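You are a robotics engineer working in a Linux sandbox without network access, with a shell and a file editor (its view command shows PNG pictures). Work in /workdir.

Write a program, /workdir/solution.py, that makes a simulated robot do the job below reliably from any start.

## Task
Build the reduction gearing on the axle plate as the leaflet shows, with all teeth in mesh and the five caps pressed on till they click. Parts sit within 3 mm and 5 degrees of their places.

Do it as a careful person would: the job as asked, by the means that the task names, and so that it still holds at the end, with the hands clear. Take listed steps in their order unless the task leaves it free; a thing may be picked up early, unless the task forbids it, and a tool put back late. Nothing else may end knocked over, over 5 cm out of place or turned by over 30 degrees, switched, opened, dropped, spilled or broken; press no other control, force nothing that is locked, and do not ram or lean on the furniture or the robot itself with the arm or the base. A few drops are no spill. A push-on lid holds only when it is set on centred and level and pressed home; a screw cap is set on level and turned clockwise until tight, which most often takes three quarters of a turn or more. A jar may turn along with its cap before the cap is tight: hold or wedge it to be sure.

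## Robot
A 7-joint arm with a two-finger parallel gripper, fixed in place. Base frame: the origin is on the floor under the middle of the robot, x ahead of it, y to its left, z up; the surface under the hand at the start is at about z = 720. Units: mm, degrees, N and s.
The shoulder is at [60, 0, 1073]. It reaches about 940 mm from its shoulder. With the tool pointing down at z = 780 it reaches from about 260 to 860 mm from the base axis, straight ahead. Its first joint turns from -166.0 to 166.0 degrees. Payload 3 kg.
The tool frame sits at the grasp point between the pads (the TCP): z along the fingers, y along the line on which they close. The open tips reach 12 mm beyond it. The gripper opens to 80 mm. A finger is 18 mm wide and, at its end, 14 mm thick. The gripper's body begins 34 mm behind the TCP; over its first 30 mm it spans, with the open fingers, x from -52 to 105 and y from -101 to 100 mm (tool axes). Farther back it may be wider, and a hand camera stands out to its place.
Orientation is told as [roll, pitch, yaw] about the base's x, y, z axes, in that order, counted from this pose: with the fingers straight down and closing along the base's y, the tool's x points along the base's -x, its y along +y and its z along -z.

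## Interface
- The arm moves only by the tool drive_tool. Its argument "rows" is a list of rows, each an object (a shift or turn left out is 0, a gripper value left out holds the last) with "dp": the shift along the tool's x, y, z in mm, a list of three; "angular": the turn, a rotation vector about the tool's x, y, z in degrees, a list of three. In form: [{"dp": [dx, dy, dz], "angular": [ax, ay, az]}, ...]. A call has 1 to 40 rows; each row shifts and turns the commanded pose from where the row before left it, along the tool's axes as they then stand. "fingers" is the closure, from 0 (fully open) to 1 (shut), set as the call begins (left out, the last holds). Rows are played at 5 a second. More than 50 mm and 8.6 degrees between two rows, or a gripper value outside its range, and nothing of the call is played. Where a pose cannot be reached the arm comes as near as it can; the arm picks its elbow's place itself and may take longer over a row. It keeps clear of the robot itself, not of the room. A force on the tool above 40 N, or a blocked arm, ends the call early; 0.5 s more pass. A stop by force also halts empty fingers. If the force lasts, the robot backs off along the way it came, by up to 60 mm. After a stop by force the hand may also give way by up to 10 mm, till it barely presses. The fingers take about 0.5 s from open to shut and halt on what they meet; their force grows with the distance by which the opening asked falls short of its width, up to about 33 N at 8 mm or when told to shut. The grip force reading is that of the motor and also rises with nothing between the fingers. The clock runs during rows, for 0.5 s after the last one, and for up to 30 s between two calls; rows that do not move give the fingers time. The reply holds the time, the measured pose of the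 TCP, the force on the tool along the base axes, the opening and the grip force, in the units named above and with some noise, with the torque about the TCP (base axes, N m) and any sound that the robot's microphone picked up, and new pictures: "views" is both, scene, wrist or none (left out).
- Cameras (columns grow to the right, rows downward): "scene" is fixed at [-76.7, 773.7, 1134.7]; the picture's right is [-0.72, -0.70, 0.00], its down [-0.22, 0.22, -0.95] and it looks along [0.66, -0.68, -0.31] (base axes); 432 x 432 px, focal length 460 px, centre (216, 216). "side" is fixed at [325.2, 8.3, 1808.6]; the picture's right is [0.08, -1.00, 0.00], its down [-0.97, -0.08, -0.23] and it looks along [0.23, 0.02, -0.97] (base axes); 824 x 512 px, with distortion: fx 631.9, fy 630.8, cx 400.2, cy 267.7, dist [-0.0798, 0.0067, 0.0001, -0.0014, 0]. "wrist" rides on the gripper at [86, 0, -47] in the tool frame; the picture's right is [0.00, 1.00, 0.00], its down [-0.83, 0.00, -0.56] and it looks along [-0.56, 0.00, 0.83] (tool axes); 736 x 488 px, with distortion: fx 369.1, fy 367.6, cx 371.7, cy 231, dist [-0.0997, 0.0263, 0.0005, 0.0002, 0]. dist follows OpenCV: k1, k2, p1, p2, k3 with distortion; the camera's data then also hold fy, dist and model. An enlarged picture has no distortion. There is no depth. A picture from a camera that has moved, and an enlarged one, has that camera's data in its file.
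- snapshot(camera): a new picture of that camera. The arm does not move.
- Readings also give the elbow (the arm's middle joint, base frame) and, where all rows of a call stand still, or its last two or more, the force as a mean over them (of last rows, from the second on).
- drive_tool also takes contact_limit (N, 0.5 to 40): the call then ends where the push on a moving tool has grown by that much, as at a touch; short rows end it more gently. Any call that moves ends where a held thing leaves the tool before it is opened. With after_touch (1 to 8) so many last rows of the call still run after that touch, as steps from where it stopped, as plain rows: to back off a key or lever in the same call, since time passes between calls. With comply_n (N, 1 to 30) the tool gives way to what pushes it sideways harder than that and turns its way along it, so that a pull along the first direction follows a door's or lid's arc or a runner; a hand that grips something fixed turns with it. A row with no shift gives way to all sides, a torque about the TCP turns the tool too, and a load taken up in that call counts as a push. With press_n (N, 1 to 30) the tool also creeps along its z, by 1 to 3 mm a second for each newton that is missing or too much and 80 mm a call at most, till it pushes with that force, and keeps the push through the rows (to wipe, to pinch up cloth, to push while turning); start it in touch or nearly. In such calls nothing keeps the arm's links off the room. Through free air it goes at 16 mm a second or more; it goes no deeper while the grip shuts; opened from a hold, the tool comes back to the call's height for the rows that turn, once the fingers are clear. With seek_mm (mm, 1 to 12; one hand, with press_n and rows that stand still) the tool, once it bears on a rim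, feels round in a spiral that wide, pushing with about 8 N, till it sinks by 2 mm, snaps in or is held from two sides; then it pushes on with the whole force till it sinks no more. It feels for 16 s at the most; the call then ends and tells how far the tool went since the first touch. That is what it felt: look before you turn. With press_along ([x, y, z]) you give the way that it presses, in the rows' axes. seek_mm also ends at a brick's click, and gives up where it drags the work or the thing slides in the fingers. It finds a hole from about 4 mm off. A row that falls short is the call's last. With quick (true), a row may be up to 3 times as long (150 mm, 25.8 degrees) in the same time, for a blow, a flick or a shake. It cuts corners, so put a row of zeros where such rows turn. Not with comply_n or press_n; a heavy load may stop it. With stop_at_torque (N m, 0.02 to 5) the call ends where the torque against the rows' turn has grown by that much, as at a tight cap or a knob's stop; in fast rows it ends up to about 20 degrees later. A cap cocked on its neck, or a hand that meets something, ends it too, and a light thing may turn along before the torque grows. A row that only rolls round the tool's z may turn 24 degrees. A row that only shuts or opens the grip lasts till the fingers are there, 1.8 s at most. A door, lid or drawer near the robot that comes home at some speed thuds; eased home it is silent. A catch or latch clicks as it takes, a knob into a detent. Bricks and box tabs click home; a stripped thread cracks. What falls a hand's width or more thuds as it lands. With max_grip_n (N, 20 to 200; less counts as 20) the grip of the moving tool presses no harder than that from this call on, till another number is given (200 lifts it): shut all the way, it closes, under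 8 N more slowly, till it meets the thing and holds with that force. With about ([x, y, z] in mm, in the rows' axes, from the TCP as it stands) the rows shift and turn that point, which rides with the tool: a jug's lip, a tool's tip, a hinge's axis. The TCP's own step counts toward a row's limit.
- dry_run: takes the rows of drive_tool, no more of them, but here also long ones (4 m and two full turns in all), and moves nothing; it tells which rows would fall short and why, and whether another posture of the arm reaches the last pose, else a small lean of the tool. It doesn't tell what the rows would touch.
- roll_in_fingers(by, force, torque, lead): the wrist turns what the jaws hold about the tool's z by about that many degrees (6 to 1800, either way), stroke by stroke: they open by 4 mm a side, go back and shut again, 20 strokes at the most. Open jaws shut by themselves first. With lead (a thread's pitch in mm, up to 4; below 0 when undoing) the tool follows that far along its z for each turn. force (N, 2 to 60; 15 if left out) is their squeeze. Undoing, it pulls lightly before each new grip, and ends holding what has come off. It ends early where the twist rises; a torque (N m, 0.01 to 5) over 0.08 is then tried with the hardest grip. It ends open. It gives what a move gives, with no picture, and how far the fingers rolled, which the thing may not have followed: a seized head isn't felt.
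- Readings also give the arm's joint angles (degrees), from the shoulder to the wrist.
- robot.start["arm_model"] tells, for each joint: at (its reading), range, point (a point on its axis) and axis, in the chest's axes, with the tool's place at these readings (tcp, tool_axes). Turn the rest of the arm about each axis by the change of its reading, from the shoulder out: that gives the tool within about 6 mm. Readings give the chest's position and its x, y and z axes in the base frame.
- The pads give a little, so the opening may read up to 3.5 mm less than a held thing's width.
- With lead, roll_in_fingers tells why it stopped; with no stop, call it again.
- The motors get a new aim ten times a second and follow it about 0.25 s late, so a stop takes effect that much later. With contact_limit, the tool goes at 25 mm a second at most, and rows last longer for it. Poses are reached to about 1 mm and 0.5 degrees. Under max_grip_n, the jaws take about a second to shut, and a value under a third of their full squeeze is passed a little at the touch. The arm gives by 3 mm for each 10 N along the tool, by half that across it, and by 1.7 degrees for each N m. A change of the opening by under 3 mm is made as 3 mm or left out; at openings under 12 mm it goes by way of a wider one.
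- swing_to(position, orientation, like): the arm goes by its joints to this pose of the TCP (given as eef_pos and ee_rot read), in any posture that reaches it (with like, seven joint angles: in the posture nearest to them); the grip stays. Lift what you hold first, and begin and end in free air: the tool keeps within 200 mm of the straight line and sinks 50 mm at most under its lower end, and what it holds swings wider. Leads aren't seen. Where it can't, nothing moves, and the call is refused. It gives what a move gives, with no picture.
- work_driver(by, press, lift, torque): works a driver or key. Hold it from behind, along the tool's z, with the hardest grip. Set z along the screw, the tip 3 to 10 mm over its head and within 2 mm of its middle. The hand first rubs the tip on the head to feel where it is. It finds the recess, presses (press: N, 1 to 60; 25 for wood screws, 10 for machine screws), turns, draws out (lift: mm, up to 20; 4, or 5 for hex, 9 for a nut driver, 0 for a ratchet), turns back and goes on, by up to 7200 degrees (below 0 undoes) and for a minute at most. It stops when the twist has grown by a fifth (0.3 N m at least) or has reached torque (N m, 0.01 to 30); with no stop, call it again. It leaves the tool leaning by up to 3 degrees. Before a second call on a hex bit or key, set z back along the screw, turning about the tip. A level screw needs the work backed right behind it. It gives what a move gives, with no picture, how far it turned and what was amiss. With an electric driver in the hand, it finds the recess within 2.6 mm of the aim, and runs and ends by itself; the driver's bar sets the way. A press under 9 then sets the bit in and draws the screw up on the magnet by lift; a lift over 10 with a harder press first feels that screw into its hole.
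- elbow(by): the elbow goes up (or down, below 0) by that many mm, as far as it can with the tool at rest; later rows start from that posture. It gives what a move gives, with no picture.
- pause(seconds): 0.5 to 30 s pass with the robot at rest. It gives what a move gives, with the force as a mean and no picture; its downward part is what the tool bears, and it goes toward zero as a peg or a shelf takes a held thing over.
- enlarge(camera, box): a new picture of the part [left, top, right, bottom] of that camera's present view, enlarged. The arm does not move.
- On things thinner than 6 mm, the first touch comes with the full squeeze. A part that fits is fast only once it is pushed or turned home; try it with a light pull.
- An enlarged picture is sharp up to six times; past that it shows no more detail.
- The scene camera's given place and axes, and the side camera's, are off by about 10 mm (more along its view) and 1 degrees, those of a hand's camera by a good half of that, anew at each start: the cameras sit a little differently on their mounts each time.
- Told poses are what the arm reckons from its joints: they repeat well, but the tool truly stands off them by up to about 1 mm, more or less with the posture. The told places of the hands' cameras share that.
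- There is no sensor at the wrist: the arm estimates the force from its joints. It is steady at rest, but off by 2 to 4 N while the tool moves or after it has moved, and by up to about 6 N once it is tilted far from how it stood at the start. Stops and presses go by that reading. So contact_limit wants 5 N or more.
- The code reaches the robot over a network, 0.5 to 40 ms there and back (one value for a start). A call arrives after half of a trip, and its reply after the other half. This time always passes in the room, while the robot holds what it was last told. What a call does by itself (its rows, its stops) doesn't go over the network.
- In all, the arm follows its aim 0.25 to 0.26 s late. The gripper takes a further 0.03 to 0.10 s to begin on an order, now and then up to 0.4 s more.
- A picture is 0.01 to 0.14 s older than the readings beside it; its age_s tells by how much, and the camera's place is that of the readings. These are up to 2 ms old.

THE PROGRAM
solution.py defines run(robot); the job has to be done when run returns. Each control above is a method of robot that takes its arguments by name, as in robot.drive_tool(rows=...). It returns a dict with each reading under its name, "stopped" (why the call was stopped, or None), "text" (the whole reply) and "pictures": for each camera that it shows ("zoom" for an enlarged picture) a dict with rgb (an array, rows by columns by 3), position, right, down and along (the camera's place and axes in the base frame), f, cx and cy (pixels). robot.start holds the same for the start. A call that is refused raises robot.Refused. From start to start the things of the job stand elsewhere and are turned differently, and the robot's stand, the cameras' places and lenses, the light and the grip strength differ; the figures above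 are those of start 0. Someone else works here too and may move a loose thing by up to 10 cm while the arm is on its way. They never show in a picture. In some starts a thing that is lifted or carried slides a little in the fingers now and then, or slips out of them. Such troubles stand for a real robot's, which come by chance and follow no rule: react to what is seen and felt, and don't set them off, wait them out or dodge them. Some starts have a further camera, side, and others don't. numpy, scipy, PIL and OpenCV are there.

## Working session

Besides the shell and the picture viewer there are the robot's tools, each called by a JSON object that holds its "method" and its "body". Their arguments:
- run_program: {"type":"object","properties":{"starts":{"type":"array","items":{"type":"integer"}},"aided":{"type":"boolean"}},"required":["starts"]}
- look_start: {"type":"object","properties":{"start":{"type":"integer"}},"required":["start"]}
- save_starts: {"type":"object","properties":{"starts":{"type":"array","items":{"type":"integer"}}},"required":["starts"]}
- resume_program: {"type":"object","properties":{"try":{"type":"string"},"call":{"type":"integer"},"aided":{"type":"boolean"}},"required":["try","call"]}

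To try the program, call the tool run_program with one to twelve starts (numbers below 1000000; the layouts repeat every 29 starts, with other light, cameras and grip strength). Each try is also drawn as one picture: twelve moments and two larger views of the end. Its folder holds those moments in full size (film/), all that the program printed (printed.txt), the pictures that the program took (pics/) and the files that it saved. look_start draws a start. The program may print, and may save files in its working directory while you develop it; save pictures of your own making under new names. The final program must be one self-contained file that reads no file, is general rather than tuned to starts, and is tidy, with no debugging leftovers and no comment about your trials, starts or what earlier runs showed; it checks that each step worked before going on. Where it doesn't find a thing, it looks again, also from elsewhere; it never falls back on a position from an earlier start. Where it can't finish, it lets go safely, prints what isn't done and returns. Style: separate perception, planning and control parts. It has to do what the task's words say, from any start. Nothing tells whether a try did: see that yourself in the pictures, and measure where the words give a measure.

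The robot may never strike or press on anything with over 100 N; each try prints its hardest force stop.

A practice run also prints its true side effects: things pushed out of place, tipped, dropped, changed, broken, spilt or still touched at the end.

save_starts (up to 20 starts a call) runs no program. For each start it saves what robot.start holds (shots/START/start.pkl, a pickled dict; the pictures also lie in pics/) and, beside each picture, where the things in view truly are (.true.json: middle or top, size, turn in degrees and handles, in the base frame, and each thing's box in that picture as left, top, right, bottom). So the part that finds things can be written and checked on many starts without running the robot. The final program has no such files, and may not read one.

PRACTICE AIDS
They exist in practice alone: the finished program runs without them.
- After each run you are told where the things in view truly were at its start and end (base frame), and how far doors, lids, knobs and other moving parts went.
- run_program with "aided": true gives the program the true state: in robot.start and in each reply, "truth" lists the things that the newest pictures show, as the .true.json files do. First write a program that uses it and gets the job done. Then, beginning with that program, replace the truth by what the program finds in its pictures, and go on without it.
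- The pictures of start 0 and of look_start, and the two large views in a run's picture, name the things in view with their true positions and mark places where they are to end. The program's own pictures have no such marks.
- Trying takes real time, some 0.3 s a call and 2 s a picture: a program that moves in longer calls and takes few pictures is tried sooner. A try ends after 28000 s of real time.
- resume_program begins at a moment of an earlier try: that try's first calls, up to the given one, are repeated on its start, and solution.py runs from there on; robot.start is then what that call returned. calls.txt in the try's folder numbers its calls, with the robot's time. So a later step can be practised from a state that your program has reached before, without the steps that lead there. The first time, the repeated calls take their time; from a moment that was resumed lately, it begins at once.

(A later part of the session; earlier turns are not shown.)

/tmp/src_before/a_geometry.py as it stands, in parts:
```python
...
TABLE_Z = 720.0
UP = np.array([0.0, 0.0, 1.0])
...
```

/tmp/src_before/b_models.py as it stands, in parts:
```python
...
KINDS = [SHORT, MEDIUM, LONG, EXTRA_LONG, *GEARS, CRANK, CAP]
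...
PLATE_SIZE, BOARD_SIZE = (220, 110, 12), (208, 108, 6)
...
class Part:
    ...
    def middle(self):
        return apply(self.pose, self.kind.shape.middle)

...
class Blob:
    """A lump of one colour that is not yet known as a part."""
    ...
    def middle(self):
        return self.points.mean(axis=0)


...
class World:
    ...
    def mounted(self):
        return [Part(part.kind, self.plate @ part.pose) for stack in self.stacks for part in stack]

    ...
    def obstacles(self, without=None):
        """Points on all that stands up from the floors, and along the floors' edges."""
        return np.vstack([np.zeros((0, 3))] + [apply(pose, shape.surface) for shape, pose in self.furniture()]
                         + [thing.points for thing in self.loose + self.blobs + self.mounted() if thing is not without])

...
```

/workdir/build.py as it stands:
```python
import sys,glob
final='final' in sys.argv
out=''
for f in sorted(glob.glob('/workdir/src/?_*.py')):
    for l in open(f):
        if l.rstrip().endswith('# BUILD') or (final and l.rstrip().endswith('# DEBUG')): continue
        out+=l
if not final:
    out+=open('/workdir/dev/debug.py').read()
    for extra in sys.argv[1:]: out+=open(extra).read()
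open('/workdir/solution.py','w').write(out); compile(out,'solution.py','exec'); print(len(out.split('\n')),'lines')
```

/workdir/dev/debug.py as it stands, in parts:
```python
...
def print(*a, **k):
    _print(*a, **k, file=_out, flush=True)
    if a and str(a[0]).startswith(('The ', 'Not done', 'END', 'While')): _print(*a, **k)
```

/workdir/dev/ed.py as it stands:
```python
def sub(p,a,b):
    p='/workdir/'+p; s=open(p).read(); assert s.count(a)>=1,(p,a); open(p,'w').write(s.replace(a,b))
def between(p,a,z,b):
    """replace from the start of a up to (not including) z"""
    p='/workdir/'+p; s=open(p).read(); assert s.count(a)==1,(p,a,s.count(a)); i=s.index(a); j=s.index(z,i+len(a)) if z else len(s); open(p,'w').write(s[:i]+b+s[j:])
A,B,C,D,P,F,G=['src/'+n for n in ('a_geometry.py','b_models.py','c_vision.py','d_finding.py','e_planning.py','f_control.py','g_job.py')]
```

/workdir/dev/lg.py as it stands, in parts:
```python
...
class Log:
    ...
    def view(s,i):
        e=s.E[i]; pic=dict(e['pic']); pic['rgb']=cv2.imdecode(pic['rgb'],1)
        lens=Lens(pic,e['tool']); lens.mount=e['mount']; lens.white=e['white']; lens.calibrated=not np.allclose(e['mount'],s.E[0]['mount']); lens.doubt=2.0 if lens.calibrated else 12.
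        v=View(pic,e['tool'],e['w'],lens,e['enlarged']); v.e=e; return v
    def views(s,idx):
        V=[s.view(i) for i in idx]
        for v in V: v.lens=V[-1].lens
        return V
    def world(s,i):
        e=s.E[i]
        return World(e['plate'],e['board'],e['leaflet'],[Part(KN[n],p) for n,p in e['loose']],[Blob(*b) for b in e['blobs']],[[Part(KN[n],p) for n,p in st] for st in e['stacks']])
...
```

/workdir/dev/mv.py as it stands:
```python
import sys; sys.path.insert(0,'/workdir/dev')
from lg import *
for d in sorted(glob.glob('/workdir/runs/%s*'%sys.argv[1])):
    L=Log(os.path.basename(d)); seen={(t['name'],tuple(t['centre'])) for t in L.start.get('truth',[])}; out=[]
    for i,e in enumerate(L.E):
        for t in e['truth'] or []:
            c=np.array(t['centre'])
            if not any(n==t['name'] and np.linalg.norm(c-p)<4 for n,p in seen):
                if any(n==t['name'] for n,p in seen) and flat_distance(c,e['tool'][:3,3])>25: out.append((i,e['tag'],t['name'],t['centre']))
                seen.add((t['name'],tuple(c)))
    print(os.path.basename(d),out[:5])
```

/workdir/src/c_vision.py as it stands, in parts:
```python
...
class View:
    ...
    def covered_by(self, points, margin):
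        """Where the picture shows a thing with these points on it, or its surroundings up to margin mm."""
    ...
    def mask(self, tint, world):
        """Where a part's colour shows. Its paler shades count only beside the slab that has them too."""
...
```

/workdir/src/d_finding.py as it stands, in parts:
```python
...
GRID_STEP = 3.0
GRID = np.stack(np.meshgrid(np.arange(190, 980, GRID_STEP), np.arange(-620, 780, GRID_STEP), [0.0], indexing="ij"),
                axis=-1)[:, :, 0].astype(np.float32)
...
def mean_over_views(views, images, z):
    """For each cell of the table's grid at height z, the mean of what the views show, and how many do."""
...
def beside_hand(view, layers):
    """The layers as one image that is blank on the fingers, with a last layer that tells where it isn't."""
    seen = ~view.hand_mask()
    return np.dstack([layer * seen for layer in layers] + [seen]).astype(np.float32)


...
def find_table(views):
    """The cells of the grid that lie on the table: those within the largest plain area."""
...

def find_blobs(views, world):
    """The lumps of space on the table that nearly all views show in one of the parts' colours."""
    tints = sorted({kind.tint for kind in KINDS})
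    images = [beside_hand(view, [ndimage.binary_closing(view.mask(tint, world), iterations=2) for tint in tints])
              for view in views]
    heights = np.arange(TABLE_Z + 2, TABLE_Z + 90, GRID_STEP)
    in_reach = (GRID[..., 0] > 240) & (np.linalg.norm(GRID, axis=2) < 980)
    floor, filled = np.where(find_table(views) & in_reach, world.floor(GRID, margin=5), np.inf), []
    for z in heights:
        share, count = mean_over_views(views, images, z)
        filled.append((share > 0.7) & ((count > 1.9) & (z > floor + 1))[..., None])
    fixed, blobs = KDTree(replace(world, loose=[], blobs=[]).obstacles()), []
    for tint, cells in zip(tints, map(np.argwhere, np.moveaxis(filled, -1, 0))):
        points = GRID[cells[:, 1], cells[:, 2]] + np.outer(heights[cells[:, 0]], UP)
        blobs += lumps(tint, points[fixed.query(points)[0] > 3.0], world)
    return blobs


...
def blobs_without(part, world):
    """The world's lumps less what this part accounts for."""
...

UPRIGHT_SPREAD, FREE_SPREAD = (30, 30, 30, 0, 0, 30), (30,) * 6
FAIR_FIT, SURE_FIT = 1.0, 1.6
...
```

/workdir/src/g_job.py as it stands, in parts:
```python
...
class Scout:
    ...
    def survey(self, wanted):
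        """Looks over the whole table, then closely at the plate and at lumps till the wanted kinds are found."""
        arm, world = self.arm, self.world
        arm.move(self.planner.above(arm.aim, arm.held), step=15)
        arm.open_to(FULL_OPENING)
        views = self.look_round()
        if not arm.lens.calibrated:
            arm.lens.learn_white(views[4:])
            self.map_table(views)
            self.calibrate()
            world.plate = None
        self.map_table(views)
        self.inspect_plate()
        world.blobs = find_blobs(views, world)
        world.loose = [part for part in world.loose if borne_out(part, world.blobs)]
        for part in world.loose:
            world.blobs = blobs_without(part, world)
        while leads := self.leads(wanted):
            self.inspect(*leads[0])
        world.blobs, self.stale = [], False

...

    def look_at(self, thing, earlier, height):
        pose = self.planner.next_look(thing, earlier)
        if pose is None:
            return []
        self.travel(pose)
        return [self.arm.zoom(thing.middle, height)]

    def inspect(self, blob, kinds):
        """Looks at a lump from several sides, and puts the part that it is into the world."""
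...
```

```bash
cd /workdir && python - <<'E'
import sys; sys.path.insert(0,'dev')
from ed import *
between(D,'''def find_blobs''','''UPRIGHT_SPREAD, FREE_SPREAD =''','''def find_blobs(views, world, known=()):
    """The lumps of space on the table that nearly all views show in a part's colour, beside the known parts."""
    tints = sorted({kind.tint for kind in KINDS})
    known = np.vstack([np.zeros((0, 3))] + [part.points for part in known])
    images = [beside_hand(view, [ndimage.binary_closing(view.mask(tint, world), iterations=2) for tint in tints])
              * ~view.covered_by(known, 3.0)[..., None] for view in views]
    heights = np.arange(TABLE_Z + 2, TABLE_Z + 90, GRID_STEP)
    in_reach = (GRID[..., 0] > 240) & (np.linalg.norm(GRID, axis=2) < 980)
    floor, filled = np.where(find_table(views) & in_reach, world.floor(GRID, margin=5), np.inf), []
    for z in heights:
        share, count = mean_over_views(views, images, z)
        filled.append((share > 0.7) & ((count > 1.9) & (z > floor + 1))[..., None])
    filled = np.array(filled)
    fixed = KDTree(replace(world, loose=[], blobs=[]).obstacles())
    blobs = []
    for number, tint in enumerate(tints):
        cells = np.argwhere(filled[..., number])
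        points = GRID[cells[:, 1], cells[:, 2]] + np.outer(heights[cells[:, 0]], UP)
        filled[(*cells[fixed.query(points)[0] < 3.0].T, number)] = False
        labels = ndimage.label(filled[..., number])[0][tuple(cells.T)]
        sizes = np.bincount(labels)
        blobs += [Blob(tint, points[labels == label]) for label in np.flatnonzero((sizes >= 12) & (sizes < 6000)) if label]
    return [blob for blob in blobs if blob.points[:, 2].min() < TABLE_Z + 20
            or world.floor(blob.middle, margin=20) == TABLE_Z + PLATE_SIZE[2]]


def borne_out(part, blobs):
    """Whether there are lumps of the part's colour where it is thought to be."""
    cells = np.vstack([np.zeros((0, 3))] + [blob.points for blob in blobs if blob.tint == part.kind.tint])
    return np.mean(KDTree(cells).query(part.points)[0] < 4) > 0.6


def unexplained(blobs, parts):
    """The lumps that none of the parts accounts for."""
    surfaces = [(KDTree(part.points), 8 if part.kind.teeth else 4) for part in parts]
    return [blob for blob in blobs if all(np.median(tree.query(blob.points)[0]) > reach for tree, reach in surfaces)]


''')
between(G,'''        for part in world.loose:
            world.blobs = blobs_without''','''    def look_at''','''        world.blobs = unexplained(world.blobs, world.loose)
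        self.inspect_blobs(wanted, 0.8)
        if self.missing(wanted):
            world.blobs = find_blobs(views, world, world.loose + world.mounted())
            self.inspect_blobs(wanted, 0.8)
            self.inspect_blobs(wanted, np.inf)
        world.blobs, self.stale = [], False

    def missing(self, wanted):
        return [kind for kind in KINDS if wanted.count(kind) > sum(part.kind is kind for part in self.world.loose)]

    def inspect_blobs(self, wanted, misfit):
        """Inspects the lumps that have the colour and, within the misfit, the size of a missing part."""
        for blob in sorted(self.world.blobs, key=lambda blob: -len(blob.points)):
            size = len(blob.points)
            kinds = [kind for kind in self.missing(wanted) if kind.tint == blob.tint and size > 150 * bool(kind.teeth)]
            if blob in self.world.blobs and any(abs(np.log(size / kind.lump)) < misfit for kind in kinds):
                self.inspect(blob, kinds)

''')
sub(G,"            world.blobs = blobs_without(part, world)\n","            world.blobs = unexplained(world.blobs, [part])\n")
E
python build.py && python - <<'E'
import sys; sys.path.insert(0,'/workdir/dev')
from lg import *
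def show(bl): return [(b.tint[:3],len(b.points),*b.middle.round().astype(int).tolist()) for b in bl]
for run in ('018_start6','018_start13','018_start5','017_start8'):
    L=Log(run); 
    S=[i for i,e in enumerate(L.E) if e['tag']=='look_round' and (i==0 or L.E[i-1]['tag']!='look_round')]
    for s in S[:4]:
        iw=next((i for i,e in enumerate(L.E) if i>s+12 and e['tag'] in('pick','look_round')),len(L.E)-1)
        w=L.world(iw); V=L.views(list(range(s,s+12))+[iw])[:12]
        t=time.time(); b1=unexplained(find_blobs(V,w),w.loose); t=time.time()-t
        print(run,s,'%.0fs'%t,show(b1))
        print('    masked',show(find_blobs(V,w,w.loose+w.mounted())))
E
```

```text
2059 lines
018_start6 0 3s [('bla', 16, 546, 435, 729), ('bla', 260, 850, -27, 739), ('yel', 488, 793, 236, 736), ('yel', 22, 339, -489, 748)]
    masked [('bla', 260, 850, -27, 739), ('yel', 22, 339, -489, 748)]
018_start6 97 3s [('bla', 3117, 723, 309, 740), ('bla', 654, 858, -28, 768), ('bla', 22, 912, -26, 729), ('bla', 23, 942, -26, 728), ('bla', 19, 971, -26, 728), ('bla', 19, 546, 88, 735), ('bla', 1017, 578, 91, 750), ('blu', 1356, 612, 67, 751), ('blu', 1024, 583, 67, 789), ('blu', 69, 573, 91, 805), ('gre', 282, 630, 110, 748), ('gre', 647, 597, 112, 784), ('red', 169, 613, 173, 738), ('red', 509, 591, 171, 769), ('yel', 200, 706, 340, 732), ('yel', 38, 310, -486, 745), ('yel', 5475, 340, -480, 784), ('yel', 301, 597, 139, 740), ('yel', 29, 584, 198, 750), ('yel', 1317, 579, 139, 779)]
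    masked [('bla', 3117, 723, 309, 740), ('bla', 654, 858, -28, 768), ('bla', 22, 912, -26, 729), ('bla', 23, 942, -26, 728), ('bla', 19, 971, -26, 728), ('bla', 19, 546, 88, 735), ('bla', 1144, 579, 92, 750), ('bla', 18, 587, 168, 735), ('yel', 200, 706, 340, 732), ('yel', 38, 310, -486, 745), ('yel', 5475, 340, -480, 784)]
018_start6 133 3s [('bla', 2752, 721, 311, 740), ('bla', 464, 579, 102, 756), ('bla', 19, 586, 64, 737), ('blu', 1445, 608, 65, 750), ('blu', 1375, 586, 64, 791), ('gre', 278, 631, 109, 748), ('gre', 341, 596, 105, 780), ('red', 167, 613, 176, 737), ('red', 332, 592, 169, 765), ('yel', 187, 706, 340, 731), ('yel', 373, 601, 140, 740), ('yel', 40, 583, 195, 751), ('yel', 1046, 578, 131, 778), ('yel', 24, 609, 144, 762)]
    masked [('bla', 2752, 721, 311, 740), ('bla', 805, 581, 101, 747), ('yel', 187, 706, 340, 731)]
018_start6 157 3s [('bla', 274, 860, -27, 737), ('bla', 548, 581, 96, 753), ('bla', 12, 578, 124, 736), ('bla', 30, 586, 61, 736), ('blu', 1251, 609, 69, 751), ('blu', 1266, 583, 73, 792), ('gre', 321, 631, 107, 747), ('gre', 27, 598, 102, 753), ('gre', 588, 598, 109, 783), ('red', 172, 614, 176, 737), ('red', 206, 594, 169, 763), ('yel', 410, 599, 134, 740), ('yel', 33, 584, 195, 750), ('yel', 860, 579, 132, 776), ('yel', 29, 609, 144, 763), ('yel', 48, 570, 145, 795)]
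    masked [('bla', 405, 699, 311, 732), ('bla', 25, 738, 299, 725), ('bla', 274, 860, -27, 737), ('bla', 717, 582, 91, 747), ('bla', 45, 585, 163, 738)]
018_start13 0 3s []
    masked []
018_start13 63 3s [('yel', 2322, 607, -409, 741), ('yel', 28, 517, -66, 749)]
    masked []
018_start13 115 3s [('blu', 2577, 777, -65, 740), ('red', 169, 555, -51, 736), ('red', 474, 537, -47, 765), ('yel', 74, 517, 620, 758), ('yel', 637, 595, -62, 740), ('yel', 26, 661, -53, 749), ('yel', 15, 516, -67, 748), ('yel', 1322, 573, -59, 775), ('yel', 22, 642, -51, 773)]
    masked [('bla', 45, 569, -77, 738), ('bla', 44, 584, -40, 738), ('yel', 74, 517, 620, 758)]
018_start5 0 3s [('bla', 82, 811, -32, 742)]
    masked [('bla', 82, 811, -32, 742)]
018_start5 58 3s [('yel', 35, 411, -489, 743), ('yel', 1177, 356, -485, 789), ('yel', 52, 568, 179, 751)]
    masked [('yel', 35, 411, -489, 743), ('yel', 1177, 356, -485, 789)]
018_start5 76 3s [('bla', 32, 821, -32, 736), ('bla', 21, 514, 77, 738), ('bla', 19, 892, -35, 735), ('bla', 30, 914, -42, 742), ('bla', 12, 511, 42, 738), ('yel', 88, 568, 175, 753)]
    masked [('bla', 32, 821, -32, 736), ('bla', 21, 514, 77, 738), ('bla', 19, 892, -35, 735), ('bla', 30, 914, -42, 742), ('bla', 12, 511, 42, 738)]
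018_start5 99 3s [('bla', 139, 936, -38, 731), ('bla', 49, 815, -30, 746), ('yel', 200, 369, -480, 775), ('yel', 65, 568, 180, 753)]
    masked [('bla', 139, 936, -38, 731), ('bla', 49, 815, -30, 746), ('yel', 200, 369, -480, 775)]
017_start8 0 3s [('bla', 123, 878, -117, 728), ('bla', 21, 933, -119, 731), ('bla', 679, 856, -118, 781), ('blu', 2758, 707, -169, 741), ('yel', 803, 492, 485, 743), ('yel', 308, 496, 733, 764)]
    masked [('bla', 123, 878, -117, 728), ('bla', 21, 933, -119, 731), ('bla', 679, 856, -118, 781), ('yel', 308, 496, 733, 764)]
017_start8 125 3s [('bla', 16, 751, -537, 738), ('bla', 811, 576, 55, 751), ('bla', 631, 585, 158, 785), ('bla', 258, 607, 168, 756), ('bla', 60, 728, -533, 744), ('bla', 45, 557, 73, 766), ('blu', 1136, 606, 26, 749), ('blu', 1201, 580, 27, 788), ('gre', 256, 629, 66, 749), ('gre', 29, 603, 68, 761), ('gre', 513, 596, 65, 780), ('gre', 14, 624, 52, 770), ('red', 29, 602, 135, 736), ('red', 15, 627, 132, 736), ('red', 167, 593, 127, 762), ('red', 24, 581, 139, 789), ('yel', 27, 413, 748, 732), ('yel', 41, 597, -539, 738), ('yel', 2708, 675, -524, 782), ('yel', 300, 599, 98, 741), ('yel', 593, 581, 95, 772), ('yel', 20, 593, 188, 805)]
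    masked [('bla', 16, 751, -537, 738), ('bla', 1083, 576, 54, 749), ('bla', 60, 728, -533, 744), ('yel', 27, 413, 748, 732), ('yel', 41, 597, -539, 738), ('yel', 2708, 675, -524, 782)]
```

```bash
cd /workdir && python - <<'E'
import sys; sys.path.insert(0,'dev')
from ed import *
sub(D,"[part.points for part in known])","[part.points for part in (*known, *world.mounted())])")
sub(D,"show in a part's colour, beside the known parts.","show in a part's colour, known and mounted parts aside.")
sub(G,"world.loose + world.mounted())\n            self.inspect_blobs","world.loose)\n            self.inspect_blobs")
E
python build.py; python -m pyflakes solution.py 2>&1 | head
```

```text
2059 lines
python3.13: No module named pyflakes
```

{"method": "run_program", "body": {"starts": [2,3,5,6,7,9,10,11,12,14], "aided": true}}

```text
start 2: the program ran to its end; ended at 1966 s after 1157 calls; force stops 0; side effects: none; picture: runs/019_start2/film.png
truly, at the start (base frame, mm): axle plate middle [605.0, 104.0, 756.0], turned -88.0 degrees; short spacer middle [458.0, 39.0, 725.0], turned 101.0 degrees; short spacer middle [762.0, 155.0, 725.0], turned -69.0 degrees; medium spacer middle [429.0, 302.0, 729.0], turned 50.0 degrees; long spacer middle [453.0, 146.0, 733.0], turned -79.0 degrees; extra long spacer middle [719.0, 363.0, 737.0], turned 50.0 degrees; hand crank middle [750.0, 433.0, 749.0], turned -156.0 degrees; red gear middle [636.0, -57.0, 727.0], turned -162.0 degrees; yellow gear middle [647.0, -208.0, 727.0], turned -131.0 degrees; green gear middle [612.0, -295.0, 727.0], turned 169.0 degrees; blue gear middle [758.0, -9.0, 727.0], turned 168.0 degrees; axle cap middle [697.0, 215.0, 727.0], turned -143.0 degrees; axle cap middle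 [717.0, -149.0, 727.0], turned 52.0 degrees; axle cap middle [776.0, -95.0, 727.0], turned -105.0 degrees; axle cap middle [350.0, -100.0, 727.0], turned 161.0 degrees; axle cap middle [695.0, 112.0, 727.0], turned 166.0 degrees
truly, at the end (base frame, mm): axle plate middle [605.0, 104.0, 756.0], turned -88.0 degrees; short spacer middle [595.0, 156.0, 738.0], turned 172.0 degrees; short spacer middle [610.0, 127.0, 738.0], turned -147.0 degrees; medium spacer middle [597.0, 95.0, 742.0], turned 160.0 degrees; long spacer middle [614.0, 63.0, 746.0], turned 27.0 degrees; extra long spacer middle [599.0, 27.0, 750.0], turned 155.0 degrees; hand crank middle [595.0, 169.0, 772.0], turned -87.0 degrees; red gear middle [611.0, 127.0, 750.0], turned -57.0 degrees; yellow gear middle [597.0, 95.0, 758.0], turned -38.0 degrees; green gear middle [614.0, 63.0, 766.0], turned -98.0 degrees; blue gear middle [599.0, 28.0, 774.0], turned -127.0 degrees; axle cap middle [597.0, 95.0, 774.0], turned -104.0 degrees; axle cap middle [614.0, 63.0, 782.0], turned 136.0 degrees; axle cap middle [599.0, 27.0, 790.0], turned -25.0 degrees; axle cap middle [596.0, 156.0, 790.0], turned -116.0 degrees; axle cap middle [610.0, 127.0, 766.0], turned -110.0 degrees
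The short spacer for axle 1: the short spacer is no longer between the fingers; looking again.
The hand crank for axle 1: it doesn't go down its axle; looking again.
The hand crank for axle 1: the hand crank is no longer between the fingers; looking again.
The hand crank for axle 1: the hand crank is no longer between the fingers; looking again.
The axle cap for axle 1: the axle cap is no longer between the fingers; looking again.
END left 0 views 247 real 3096 cpu 345

start 3: the simulator could not run this start; take another

start 5: the program ran to its end; ended at 2466 s after 1414 calls; force stops 1, the hardest at 40 N; side effects: none; picture: runs/019_start5/film.png
truly, at the start (base frame, mm): axle plate middle [578.0, 128.0, 756.0], turned -94.0 degrees; short spacer middle [528.0, 312.0, 725.0], turned -166.0 degrees; short spacer middle [458.0, 306.0, 725.0], turned 60.0 degrees; medium spacer middle [577.0, 340.0, 735.0], turned -49.0 degrees; long spacer middle [720.0, 234.0, 733.0], turned 172.0 degrees; extra long spacer middle [816.0, 432.0, 737.0], turned -139.0 degrees; hand crank middle [436.0, 59.0, 749.0], turned 50.0 degrees; red gear middle [630.0, -176.0, 727.0], turned -45.0 degrees; yellow gear middle [599.0, -44.0, 727.0], turned -147.0 degrees; green gear middle [440.0, 184.0, 727.0], turned -30.0 degrees; blue gear middle [714.0, 159.0, 727.0], turned -171.0 degrees; axle cap middle [679.0, 71.0, 727.0], turned 92.0 degrees; axle cap middle [755.0, 228.0, 727.0], turned 105.0 degrees; axle cap middle [784.0, -215.0, 727.0], turned 101.0 degrees; axle cap middle [789.0, -87.0, 727.0], turned -126.0 degrees; axle cap middle [711.0, -43.0, 727.0], turned 140.0 degrees
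truly, at the end (base frame, mm): axle plate middle [534.0, 180.0, 756.0], turned -94.0 degrees; short spacer middle [542.0, 202.0, 738.0], turned 50.0 degrees; short spacer middle [531.0, 232.0, 738.0], turned 49.0 degrees; medium spacer middle [525.0, 171.0, 742.0], turned 34.0 degrees; long spacer middle [538.0, 137.0, 746.0], turned -43.0 degrees; extra long spacer middle [520.0, 104.0, 750.0], turned -87.0 degrees; hand crank middle [532.0, 245.0, 772.0], turned -94.0 degrees; red gear middle [543.0, 202.0, 750.0], turned 26.0 degrees; yellow gear middle [526.0, 171.0, 758.0], turned -76.0 degrees; green gear middle [538.0, 137.0, 766.0], turned 17.0 degrees; blue gear middle [520.0, 104.0, 774.0], turned -106.0 degrees; axle cap middle [531.0, 232.0, 790.0], turned 148.0 degrees; axle cap middle [525.0, 172.0, 774.0], turned 170.0 degrees; axle cap middle [519.0, 104.0, 790.0], turned -178.0 degrees; axle cap middle [538.0, 137.0, 782.0], turned 47.0 degrees; axle cap middle [542.0, 202.0, 766.0], turned -148.0 degrees
The short spacer for axle 1: the axle plate doesn't show clearly; looking again.
The extra long spacer for axle 5: the extra long spacer is no longer between the fingers; looking again.
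The extra long spacer for axle 5: it doesn't go down its axle; looking again.
The red gear for axle 2: the fingers didn't close on it; looking again.
The hand crank for axle 1: the hand crank is no longer between the fingers; looking again.
The axle cap for axle 4: the axle cap is no longer between the fingers; looking again.
END left 0 views 294 real 3550 cpu 462

start 6: the program ran to its end; ended at 1349 s after 751 calls; force stops 0; side effects: none; picture: runs/019_start6/film.png
truly, at the start (base frame, mm): axle plate middle [602.0, 143.0, 756.0], turned -86.0 degrees; short spacer middle [540.0, 443.0, 727.0], turned 77.0 degrees; short spacer middle [461.0, 157.0, 725.0], turned 22.0 degrees; medium spacer middle [797.0, 236.0, 729.0], turned 171.0 degrees; long spacer middle [565.0, 294.0, 733.0], turned -28.0 degrees; extra long spacer middle [512.0, 55.0, 737.0], turned 130.0 degrees; hand crank middle [754.0, 340.0, 749.0], turned -42.0 degrees; red gear middle [734.0, -141.0, 727.0], turned -98.0 degrees; yellow gear middle [724.0, 25.0, 727.0], turned 0.0 degrees; green gear middle [674.0, -250.0, 727.0], turned 5.0 degrees; blue gear middle [744.0, 151.0, 727.0], turned -130.0 degrees; axle cap middle [783.0, -50.0, 727.0], turned -4.0 degrees; axle cap middle [699.0, 306.0, 727.0], turned 80.0 degrees; axle cap middle [422.0, -87.0, 727.0], turned -12.0 degrees; axle cap middle [752.0, -61.0, 727.0], turned -88.0 degrees; axle cap middle [533.0, -97.0, 727.0], turned 36.0 degrees
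truly, at the end (base frame, mm): axle plate middle [602.0, 143.0, 756.0], turned -86.0 degrees; short spacer middle [592.0, 195.0, 738.0], turned 75.0 degrees; medium spacer middle [595.0, 134.0, 742.0], turned -110.0 degrees; long spacer middle [613.0, 102.0, 746.0], turned 27.0 degrees; extra long spacer middle [599.0, 66.0, 750.0], turned -74.0 degrees; hand crank middle [590.0, 207.0, 772.0], turned -85.0 degrees; red gear middle [608.0, 166.0, 750.0], turned -1.0 degrees; yellow gear middle [595.0, 134.0, 758.0], turned 83.0 degrees; green gear middle [613.0, 102.0, 766.0], turned 114.0 degrees; blue gear middle [599.0, 66.0, 774.0], turned -69.0 degrees; axle cap middle [599.0, 66.0, 790.0], turned 73.0 degrees; axle cap middle [613.0, 102.0, 782.0], turned 125.0 degrees; axle cap middle [591.0, 194.0, 790.0], turned 80.0 degrees; axle cap middle [595.0, 134.0, 774.0], turned -19.0 degrees; axle cap middle [607.0, 166.0, 766.0], turned 120.0 degrees; leaflet middle [928.0, 190.0, 853.0], turned -90.0 degrees
The medium spacer for axle 3: the medium spacer is no longer between the fingers; looking again.
END left 0 views 143 real 2515 cpu 243

start 7: the program ran to its end; ended at 1211 s after 680 calls; force stops 0; side effects: none; picture: runs/019_start7/film.png
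truly, at the start (base frame, mm): axle plate middle [649.0, 114.0, 756.0], turned -89.0 degrees; short spacer middle [741.0, 195.0, 725.0], turned 154.0 degrees; short spacer middle [795.0, 422.0, 725.0], turned 51.0 degrees; medium spacer middle [573.0, 444.0, 729.0], turned 175.0 degrees; long spacer middle [486.0, 425.0, 733.0], turned -18.0 degrees; extra long spacer middle [730.0, 434.0, 743.0], turned 154.0 degrees; hand crank middle [625.0, 398.0, 755.0], turned 4.0 degrees; red gear middle [467.0, 122.0, 727.0], turned -36.0 degrees; yellow gear middle [762.0, 85.0, 727.0], turned -144.0 degrees; green gear middle [739.0, -96.0, 727.0], turned -78.0 degrees; blue gear middle [485.0, -48.0, 727.0], turned -146.0 degrees; axle cap middle [795.0, -124.0, 727.0], turned 98.0 degrees; axle cap middle [716.0, -168.0, 727.0], turned 90.0 degrees; axle cap middle [809.0, 218.0, 727.0], turned 176.0 degrees; axle cap middle [555.0, -109.0, 727.0], turned -106.0 degrees; axle cap middle [695.0, -323.0, 727.0], turned 133.0 degrees
truly, at the end (base frame, mm): axle plate middle [649.0, 114.0, 756.0], turned -89.0 degrees; short spacer middle [640.0, 166.0, 738.0], turned -155.0 degrees; short spacer middle [655.0, 136.0, 738.0], turned -75.0 degrees; medium spacer middle [641.0, 106.0, 742.0], turned 101.0 degrees; long spacer middle [657.0, 73.0, 746.0], turned 67.0 degrees; extra long spacer middle [642.0, 37.0, 750.0], turned -67.0 degrees; hand crank middle [640.0, 179.0, 772.0], turned -89.0 degrees; red gear middle [655.0, 137.0, 750.0], turned 32.0 degrees; yellow gear middle [641.0, 105.0, 758.0], turned -70.0 degrees; green gear middle [657.0, 72.0, 766.0], turned -8.0 degrees; blue gear middle [642.0, 37.0, 774.0], turned -73.0 degrees; axle cap middle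 [657.0, 73.0, 782.0], turned 177.0 degrees; axle cap middle [655.0, 137.0, 766.0], turned 173.0 degrees; axle cap middle [642.0, 37.0, 790.0], turned -105.0 degrees; axle cap middle [640.0, 166.0, 790.0], turned -20.0 degrees; axle cap middle [641.0, 105.0, 774.0], turned -125.0 degrees
END left 0 views 131 real 2426 cpu 194

start 9: the program ran to its end; ended at 1933 s after 1097 calls; force stops 0; side effects: none; picture: runs/019_start9/film.png
truly, at the start (base frame, mm): axle plate middle [638.0, 65.0, 756.0], turned -89.0 degrees; short spacer middle [688.0, 365.0, 731.0], turned 56.0 degrees; short spacer middle [782.0, 221.0, 725.0], turned -146.0 degrees; medium spacer middle [543.0, 36.0, 729.0], turned -55.0 degrees; long spacer middle [581.0, -85.0, 733.0], turned 142.0 degrees; extra long spacer middle [491.0, 224.0, 737.0], turned 38.0 degrees; hand crank middle [778.0, 307.0, 749.0], turned 117.0 degrees; red gear middle [651.0, -184.0, 727.0], turned -6.0 degrees; yellow gear middle [767.0, -60.0, 727.0], turned -56.0 degrees; green gear middle [530.0, -152.0, 727.0], turned -104.0 degrees; blue gear middle [788.0, 98.0, 727.0], turned -173.0 degrees; axle cap middle [736.0, -214.0, 727.0], turned 177.0 degrees; axle cap middle [826.0, -258.0, 727.0], turned 79.0 degrees; axle cap middle [675.0, -72.0, 727.0], turned 154.0 degrees; axle cap middle [706.0, -320.0, 727.0], turned -140.0 degrees; axle cap middle [569.0, -281.0, 727.0], turned 102.0 degrees
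truly, at the end (base frame, mm): axle plate middle [638.0, 65.0, 756.0], turned -89.0 degrees; short spacer middle [630.0, 117.0, 738.0], turned 98.0 degrees; short spacer middle [645.0, 87.0, 738.0], turned 107.0 degrees; medium spacer middle [630.0, 56.0, 742.0], turned 70.0 degrees; long spacer middle [647.0, 23.0, 746.0], turned 143.0 degrees; extra long spacer middle [631.0, -12.0, 750.0], turned 139.0 degrees; hand crank middle [630.0, 130.0, 772.0], turned -89.0 degrees; red gear middle [644.0, 87.0, 750.0], turned 85.0 degrees; yellow gear middle [630.0, 56.0, 758.0], turned 15.0 degrees; green gear middle [647.0, 23.0, 766.0], turned -21.0 degrees; blue gear middle [631.0, -12.0, 774.0], turned -108.0 degrees; axle cap middle [630.0, 56.0, 774.0], turned -92.0 degrees; axle cap middle [631.0, -12.0, 790.0], turned 146.0 degrees; axle cap middle [644.0, 88.0, 766.0], turned 131.0 degrees; axle cap middle [646.0, 23.0, 782.0], turned -45.0 degrees; axle cap middle [630.0, 117.0, 790.0], turned -155.0 degrees
The medium spacer for axle 3: the medium spacer is no longer between the fingers; looking again.
The long spacer for axle 4: the long spacer is no longer between the fingers; looking again.
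The blue gear for axle 5: the blue gear is no longer between the fingers; looking again.
The hand crank for axle 1: it doesn't go down its axle; looking again.
END left 0 views 223 real 3010 cpu 301

start 10: the program ran to its end; ended at 1439 s after 869 calls; force stops 1, the hardest at 40 N; side effects: none; picture: runs/019_start10/film.png
truly, at the start (base frame, mm): axle plate middle [501.0, 171.0, 756.0], turned 167.0 degrees; short spacer middle [617.0, 477.0, 731.0], turned -164.0 degrees; short spacer middle [659.0, 228.0, 725.0], turned -73.0 degrees; medium spacer middle [501.0, 362.0, 729.0], turned 38.0 degrees; long spacer middle [693.0, 351.0, 733.0], turned -52.0 degrees; extra long spacer middle [702.0, 233.0, 737.0], turned 144.0 degrees; hand crank middle [708.0, 450.0, 749.0], turned -111.0 degrees; red gear middle [660.0, 23.0, 727.0], turned 3.0 degrees; yellow gear middle [666.0, -78.0, 727.0], turned -30.0 degrees; green gear middle [596.0, -185.0, 727.0], turned -110.0 degrees; blue gear middle [524.0, 26.0, 727.0], turned -10.0 degrees; axle cap middle [804.0, -185.0, 727.0], turned 173.0 degrees; axle cap middle [526.0, -213.0, 727.0], turned -137.0 degrees; axle cap middle [783.0, -134.0, 727.0], turned -49.0 degrees; axle cap middle [729.0, 85.0, 727.0], turned 114.0 degrees; axle cap middle [569.0, -81.0, 727.0], turned -143.0 degrees
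truly, at the end (base frame, mm): axle plate middle [501.0, 171.0, 756.0], turned 167.0 degrees; short spacer middle [521.0, 160.0, 738.0], turned -88.0 degrees; short spacer middle [553.0, 167.0, 738.0], turned -126.0 degrees; medium spacer middle [494.0, 181.0, 742.0], turned -124.0 degrees; long spacer middle [458.0, 173.0, 746.0], turned -52.0 degrees; extra long spacer middle [428.0, 197.0, 750.0], turned 148.0 degrees; hand crank middle [565.0, 163.0, 772.0], turned 166.0 degrees; red gear middle [521.0, 160.0, 750.0], turned -18.0 degrees; yellow gear middle [494.0, 181.0, 758.0], turned -58.0 degrees; green gear middle [458.0, 173.0, 766.0], turned -109.0 degrees; blue gear middle [428.0, 197.0, 774.0], turned -53.0 degrees; axle cap middle [428.0, 197.0, 790.0], turned 134.0 degrees; axle cap middle [553.0, 166.0, 790.0], turned -150.0 degrees; axle cap middle [458.0, 173.0, 782.0], turned -72.0 degrees; axle cap middle [494.0, 181.0, 774.0], turned 70.0 degrees; axle cap middle [521.0, 160.0, 766.0], turned -171.0 degrees
The red gear for axle 2: it is no longer where it was; looking again.
The axle cap for axle 5: it doesn't go down its axle; looking again.
END left 0 views 191 real 2583 cpu 206

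start 11: the program ran to its end; ended at 1549 s after 882 calls; force stops 0; side effects: none; picture: runs/019_start11/film.png
truly, at the start (base frame, mm): axle plate middle [458.0, 205.0, 756.0], turned 7.0 degrees; short spacer middle [507.0, 451.0, 725.0], turned -108.0 degrees; short spacer middle [580.0, 367.0, 731.0], turned 108.0 degrees; medium spacer middle [770.0, 232.0, 729.0], turned -20.0 degrees; long spacer middle [624.0, 225.0, 733.0], turned -103.0 degrees; extra long spacer middle [566.0, 304.0, 737.0], turned -122.0 degrees; hand crank middle [692.0, 457.0, 733.0], turned -137.0 degrees; red gear middle [788.0, -133.0, 727.0], turned 88.0 degrees; yellow gear middle [608.0, -145.0, 727.0], turned 8.0 degrees; green gear middle [813.0, -62.0, 727.0], turned -86.0 degrees; blue gear middle [470.0, -6.0, 727.0], turned -169.0 degrees; axle cap middle [668.0, 242.0, 727.0], turned 46.0 degrees; axle cap middle [627.0, 185.0, 727.0], turned 48.0 degrees; axle cap middle [594.0, -88.0, 727.0], turned 97.0 degrees; axle cap middle [520.0, -112.0, 727.0], turned 68.0 degrees; axle cap middle [740.0, -57.0, 727.0], turned 106.0 degrees
truly, at the end (base frame, mm): axle plate middle [458.0, 205.0, 756.0], turned 7.0 degrees; short spacer middle [408.0, 191.0, 738.0], turned -151.0 degrees; short spacer middle [434.0, 208.0, 738.0], turned 65.0 degrees; medium spacer middle [467.0, 198.0, 742.0], turned 7.0 degrees; long spacer middle [498.0, 218.0, 746.0], turned -153.0 degrees; extra long spacer middle [535.0, 206.0, 750.0], turned -124.0 degrees; hand crank middle [395.0, 189.0, 772.0], turned 9.0 degrees; red gear middle [435.0, 208.0, 750.0], turned 3.0 degrees; yellow gear middle [467.0, 198.0, 758.0], turned 30.0 degrees; green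 gear middle [498.0, 218.0, 766.0], turned -123.0 degrees; blue gear middle [535.0, 206.0, 774.0], turned 176.0 degrees; axle cap middle [498.0, 218.0, 782.0], turned 17.0 degrees; axle cap middle [468.0, 198.0, 774.0], turned 20.0 degrees; axle cap middle [435.0, 208.0, 766.0], turned 82.0 degrees; axle cap middle [407.0, 191.0, 790.0], turned 66.0 degrees; axle cap middle [535.0, 206.0, 790.0], turned 99.0 degrees
The short spacer for axle 1: it is no longer where it was; looking again.
The long spacer for axle 4: the long spacer is no longer between the fingers; looking again.
The red gear for axle 2: the red gear is no longer between the fingers; looking again.
END left 0 views 176 real 2645 cpu 256

start 12: the program ran to its end; ended at 1264 s after 747 calls; force stops 1, the hardest at 40 N; side effects: none; picture: runs/019_start12/film.png
truly, at the start (base frame, mm): axle plate middle [590.0, 100.0, 756.0], turned -90.0 degrees; short spacer middle [394.0, 118.0, 725.0], turned -15.0 degrees; short spacer middle [768.0, 331.0, 725.0], turned 45.0 degrees; medium spacer middle [685.0, 4.0, 729.0], turned -122.0 degrees; long spacer middle [509.0, 422.0, 733.0], turned 46.0 degrees; extra long spacer middle [720.0, 288.0, 737.0], turned 53.0 degrees; hand crank middle [722.0, 201.0, 749.0], turned 18.0 degrees; red gear middle [736.0, 124.0, 727.0], turned -17.0 degrees; yellow gear middle [592.0, -67.0, 727.0], turned 64.0 degrees; green gear middle [604.0, -171.0, 727.0], turned -144.0 degrees; blue gear middle [440.0, -175.0, 727.0], turned -46.0 degrees; axle cap middle [725.0, 15.0, 727.0], turned 130.0 degrees; axle cap middle [500.0, 72.0, 727.0], turned 158.0 degrees; axle cap middle [673.0, -268.0, 727.0], turned 21.0 degrees; axle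 cap middle [599.0, -259.0, 727.0], turned 6.0 degrees; axle cap middle [720.0, -196.0, 727.0], turned 105.0 degrees
truly, at the end (base frame, mm): axle plate middle [590.0, 100.0, 756.0], turned -90.0 degrees; short spacer middle [583.0, 153.0, 738.0], turned 36.0 degrees; short spacer middle [597.0, 123.0, 738.0], turned -36.0 degrees; medium spacer middle [582.0, 91.0, 742.0], turned -20.0 degrees; long spacer middle [598.0, 58.0, 746.0], turned 132.0 degrees; extra long spacer middle [581.0, 23.0, 750.0], turned 148.0 degrees; hand crank middle [583.0, 165.0, 772.0], turned -91.0 degrees; red gear middle [597.0, 123.0, 750.0], turned 175.0 degrees; yellow gear middle [582.0, 92.0, 758.0], turned 111.0 degrees; green gear middle [598.0, 58.0, 766.0], turned -41.0 degrees; blue gear middle [581.0, 24.0, 774.0], turned 51.0 degrees; axle cap middle [598.0, 58.0, 782.0], turned -162.0 degrees; axle cap middle [583.0, 152.0, 790.0], turned -109.0 degrees; axle cap middle [582.0, 92.0, 774.0], turned 118.0 degrees; axle cap middle [597.0, 123.0, 766.0], turned 100.0 degrees; axle cap middle [581.0, 24.0, 790.0], turned -164.0 degrees
The red gear for axle 2: the fingers didn't close on it; looking again.
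The red gear for axle 2: the red gear is no longer between the fingers; looking again.
END left 0 views 151 real 2367 cpu 200

start 14: the program ran to its end; ended at 1341 s after 770 calls; force stops 0; side effects: none; picture: runs/019_start14/film.png
truly, at the start (base frame, mm): axle plate middle [600.0, -3.0, 756.0], turned -90.0 degrees; short spacer middle [717.0, 62.0, 725.0], turned 57.0 degrees; short spacer middle [733.0, 348.0, 725.0], turned 105.0 degrees; medium spacer middle [411.0, 178.0, 729.0], turned 108.0 degrees; long spacer middle [481.0, 47.0, 733.0], turned -88.0 degrees; extra long spacer middle [544.0, 297.0, 743.0], turned -133.0 degrees; hand crank middle [801.0, 290.0, 749.0], turned 164.0 degrees; red gear middle [766.0, -201.0, 727.0], turned 73.0 degrees; yellow gear middle [459.0, -259.0, 727.0], turned -170.0 degrees; green gear middle [678.0, -162.0, 727.0], turned -88.0 degrees; blue gear middle [755.0, -6.0, 727.0], turned -23.0 degrees; axle cap middle [495.0, -44.0, 727.0], turned -172.0 degrees; axle cap middle [577.0, -338.0, 727.0], turned -20.0 degrees; axle cap middle [517.0, 55.0, 727.0], turned -161.0 degrees; axle cap middle [708.0, -233.0, 727.0], turned -157.0 degrees; axle cap middle [580.0, -208.0, 727.0], turned 157.0 degrees
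truly, at the end (base frame, mm): axle plate middle [600.0, -3.0, 756.0], turned -90.0 degrees; short spacer middle [593.0, 49.0, 738.0], turned 113.0 degrees; short spacer middle [607.0, 20.0, 738.0], turned -1.0 degrees; medium spacer middle [593.0, -12.0, 742.0], turned 67.0 degrees; long spacer middle [608.0, -45.0, 746.0], turned 41.0 degrees; extra long spacer middle [592.0, -79.0, 750.0], turned -39.0 degrees; hand crank middle [592.0, 62.0, 772.0], turned -88.0 degrees; red gear middle [607.0, 20.0, 750.0], turned 175.0 degrees; yellow gear middle [593.0, -12.0, 758.0], turned -68.0 degrees; green gear middle [608.0, -45.0, 766.0], turned -11.0 degrees; blue gear middle [592.0, -80.0, 774.0], turned 39.0 degrees; axle cap middle [593.0, 49.0, 790.0], turned -96.0 degrees; axle cap middle [608.0, -44.0, 782.0], turned 102.0 degrees; axle cap middle [607.0, 20.0, 766.0], turned -95.0 degrees; axle cap middle [592.0, -79.0, 790.0], turned -66.0 degrees; axle cap middle [593.0, -12.0, 774.0], turned -139.0 degrees
The short spacer for axle 1: it is no longer where it was; looking again.
The axle cap for axle 4: the axle cap is no longer between the fingers; looking again.
END left 0 views 156 real 2476 cpu 212
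```

```bash
cd /workdir && python dev/mv.py 019 2>&1 | cut -c1-330; for s in 5 10 12; do echo "=== $s"; grep -B7 -A3 "passed its limit" runs/019_start$s/out.txt | cut -c1-190; done; grep -h calibration runs/019*/out.txt | cut -c1-200
```

```text
019_start10 [(74, 'pick', 'red gear', [594.0, -27.0, 727.0])]
019_start11 [(55, 'pick', 'short spacer', [467.0, 400.0, 725.0]), (86, 'look_round', 'long spacer', [585.0, 226.0, 733.0]), (115, 'look_round', 'red gear', [656.0, 109.0, 727.0])]
019_start12 [(93, 'look_round', 'red gear', [692.0, 131.0, 727.0])]
019_start14 [(54, 'pick', 'short spacer', [699.0, 12.0, 725.0]), (131, 'look_round', 'axle cap', [595.0, -280.0, 727.0])]
019_start2 [(55, 'look_round', 'short spacer', [486.0, 56.0, 725.0]), (145, 'look_at', 'hand crank', [503.0, 351.0, 730.0]), (166, 'look_round', 'hand crank', [468.0, 265.0, 730.0]), (187, 'look_round', 'hand crank', [580.0, 206.0, 762.0]), (210, 'look_round', 'axle cap', [388.0, -109.0, 727.0])]
Traceback (most recent call last):
  File "/workdir/dev/mv.py", line 4, in <module>
    L=Log(os.path.basename(d)); seen={(t['name'],tuple(t['centre'])) for t in L.start.get('truth',[])}; out=[]
  File "/workdir/dev/lg.py", line 7, in __init__
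    s.dir=glob.glob('/workdir/runs/*%s'%run)[0]; d=pickle.load(open(s.dir+'/log.pkl','rb')); s.E=d['views']; s.start=d['start']
                                                               ~~~~^^^^^^^^^^^^^^^^^^^^^^^
FileNotFoundError: [Errno 2] No such file or directory: '/workdir/runs/019_start3/log.pkl'
=== 5
#172   plate [ 0.12 -0.64 -0.18] 720.2 -94.3 0.43
  down [ 0.5  0.3 -0.1] -0.5 4.0 [-0.7 -0.8 -1.5] 15.2
#173   plate [ 0.15  0.17 -0.29] 719.9 -94.33 0.64
  seated [-0.02  0.18  0.28] 0.0 0.66
STEP red gear 1
  grasp True 5.8 45.3 [ 0.   0.  18.6] 0 6.9
#174   pregrasp [ 0.24 -0.06 -0.  ] -0.1 1.91
  STOP stopped in row 1: the force on the tool passed its limit at 40 N (the readings are from after the stop); the c [629.5, -175.5, 738.7] [-0.2, 1.1, -3.2]
  grip 41.0 [ 0.02 -0.14 -0.6 ]
The red gear for axle 2: the fingers didn't close on it; looking again.
STEP red gear 1
=== 10
  grasp True 5.8 45.3 [ 0.   0.  18.6] 0 6.9
#105   pregrasp [-0.11  0.24 -0.  ] 0.0 1.9
  grip 26.0 [-0.3   0.05 -0.1 ]
  carried [ 6.  0. -5.  0.  2. -0. -2.] [-0.6 -0.1 -0.5]
#106   held [0.21 0.03 0.04] [0.2 0.1 0.1] 0.93 26.0
#107   plate [ 0.21 -0.02 -0.03] 720.4 -193.09 0.51
  down [0.2 0.5 0.8] -0.2 4.0 [-2.  1.  3.] 26.0
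  STOP stopped in row 1: the force on the tool passed its limit at 40 N (the readings are from after the stop); the c [427.5, 197.5, 785.5] [-0.2, -0.1, 0.0]
#108   plate [ 0.43  0.16 -0.15] 720.3 -193.1 0.6
  seated [ 0.08  0.09 -0.05] 0.1 0.91
STEP hand crank 0
=== 12
#72   plate [-0.3   0.03 -0.15] 720.7 -89.94 0.4
  down [-0.2  0.5  0.6] -0.2 4.0 [ 2.9 -0.5  2.4] 15.1
#73   plate [-0.02  0.1   0.  ] 720.7 -90.04 0.57
  seated [-0.02 -0.05  0.16] 0.0 0.64
STEP red gear 1
  grasp True 5.8 45.3 [ 0.   0.  18.6] 0 6.9
#74   pregrasp [ 0.12 -0.01 -0.  ] 0.1 1.88
  STOP stopped in row 1: the force on the tool passed its limit at 40 N (the readings are from after the stop); the c [736.0, 124.3, 738.2] [1.0, -1.2, 1.4]
  grip 37.6 [ 0.15  0.07 -0.7 ]
The red gear for axle 2: the fingers didn't close on it; looking again.
STEP red gear 1
calibration 9 [ -1.41  -8.28  13.17   0.1    0.31  -0.5   -0.39  -0.47 -15.91  -0.04   0.06   0.6 ] 0.08309950483755003 [660.66563987  23.3510044  719.99856216]
calibration 9 [ 0.39 -0.79 -0.85 -0.46  0.36 -0.29  1.44  0.2   2.34  0.02  0.04  0.43] 0.11284296218091877 [ 787.89383662 -133.39124789  720.00215384]
calibration 8 [ 0.34  1.75  2.93 -0.34  0.08 -0.14 -0.46 -3.53 -0.1  -0.02 -0.02  0.16] 0.10867437294433624 [ 603.91326579 -171.02927593  720.01031233]
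calibration 9 [ 3.16  1.88  1.94 -0.03  0.33 -0.16  3.49 -3.51 -0.1   0.03  0.06  0.27] 0.07452184548059318 [ 677.40603385 -161.9604611   719.98974573]
calibration 9 [-1.41 -4.88 -5.08  0.2   0.02 -0.22 -0.6   8.03  1.6   0.01  0.04  0.28] 0.09153962731734161 [636.30427314 -57.31999166 719.99211724]
calibration 9 [ -1.02  -0.    14.58  -0.46  -0.5   -0.44  -5.56  -7.58 -10.62  -0.06   0.04   0.25] 0.13981970839042035 [ 617.41614072 -199.85490286  719.96541727]
calibration 9 [ -3.7    2.9   13.87  -0.66  -0.21  -0.08  -7.7  -10.29  -8.02  -0.03   0.01  -0.05] 0.14707811899772424 [ 629.53559818 -175.39128895  720.00765731]
calibration 9 [ 2.83  1.08  5.36  0.12 -0.85  0.06 -1.26 -3.12 -3.89 -0.02  0.07 -0.34] 0.10239638565627633 [ 674.6130444  -249.73562964  720.04588905]
calibration 9 [ 2.13  0.14 -7.11 -0.27 -0.5  -1.16  0.7   3.39  7.19 -0.15  0.03  0.9 ] 0.2872257952455565 [738.9323519  -96.79330261 720.04253315]
calibration 9 [ 2.44 -5.33  0.33 -0.59 -0.06  0.26  3.03  2.54 -1.25  0.   -0.04 -0.21] 0.09209989071116566 [ 651.51158873 -184.51949266  720.00786368]
```

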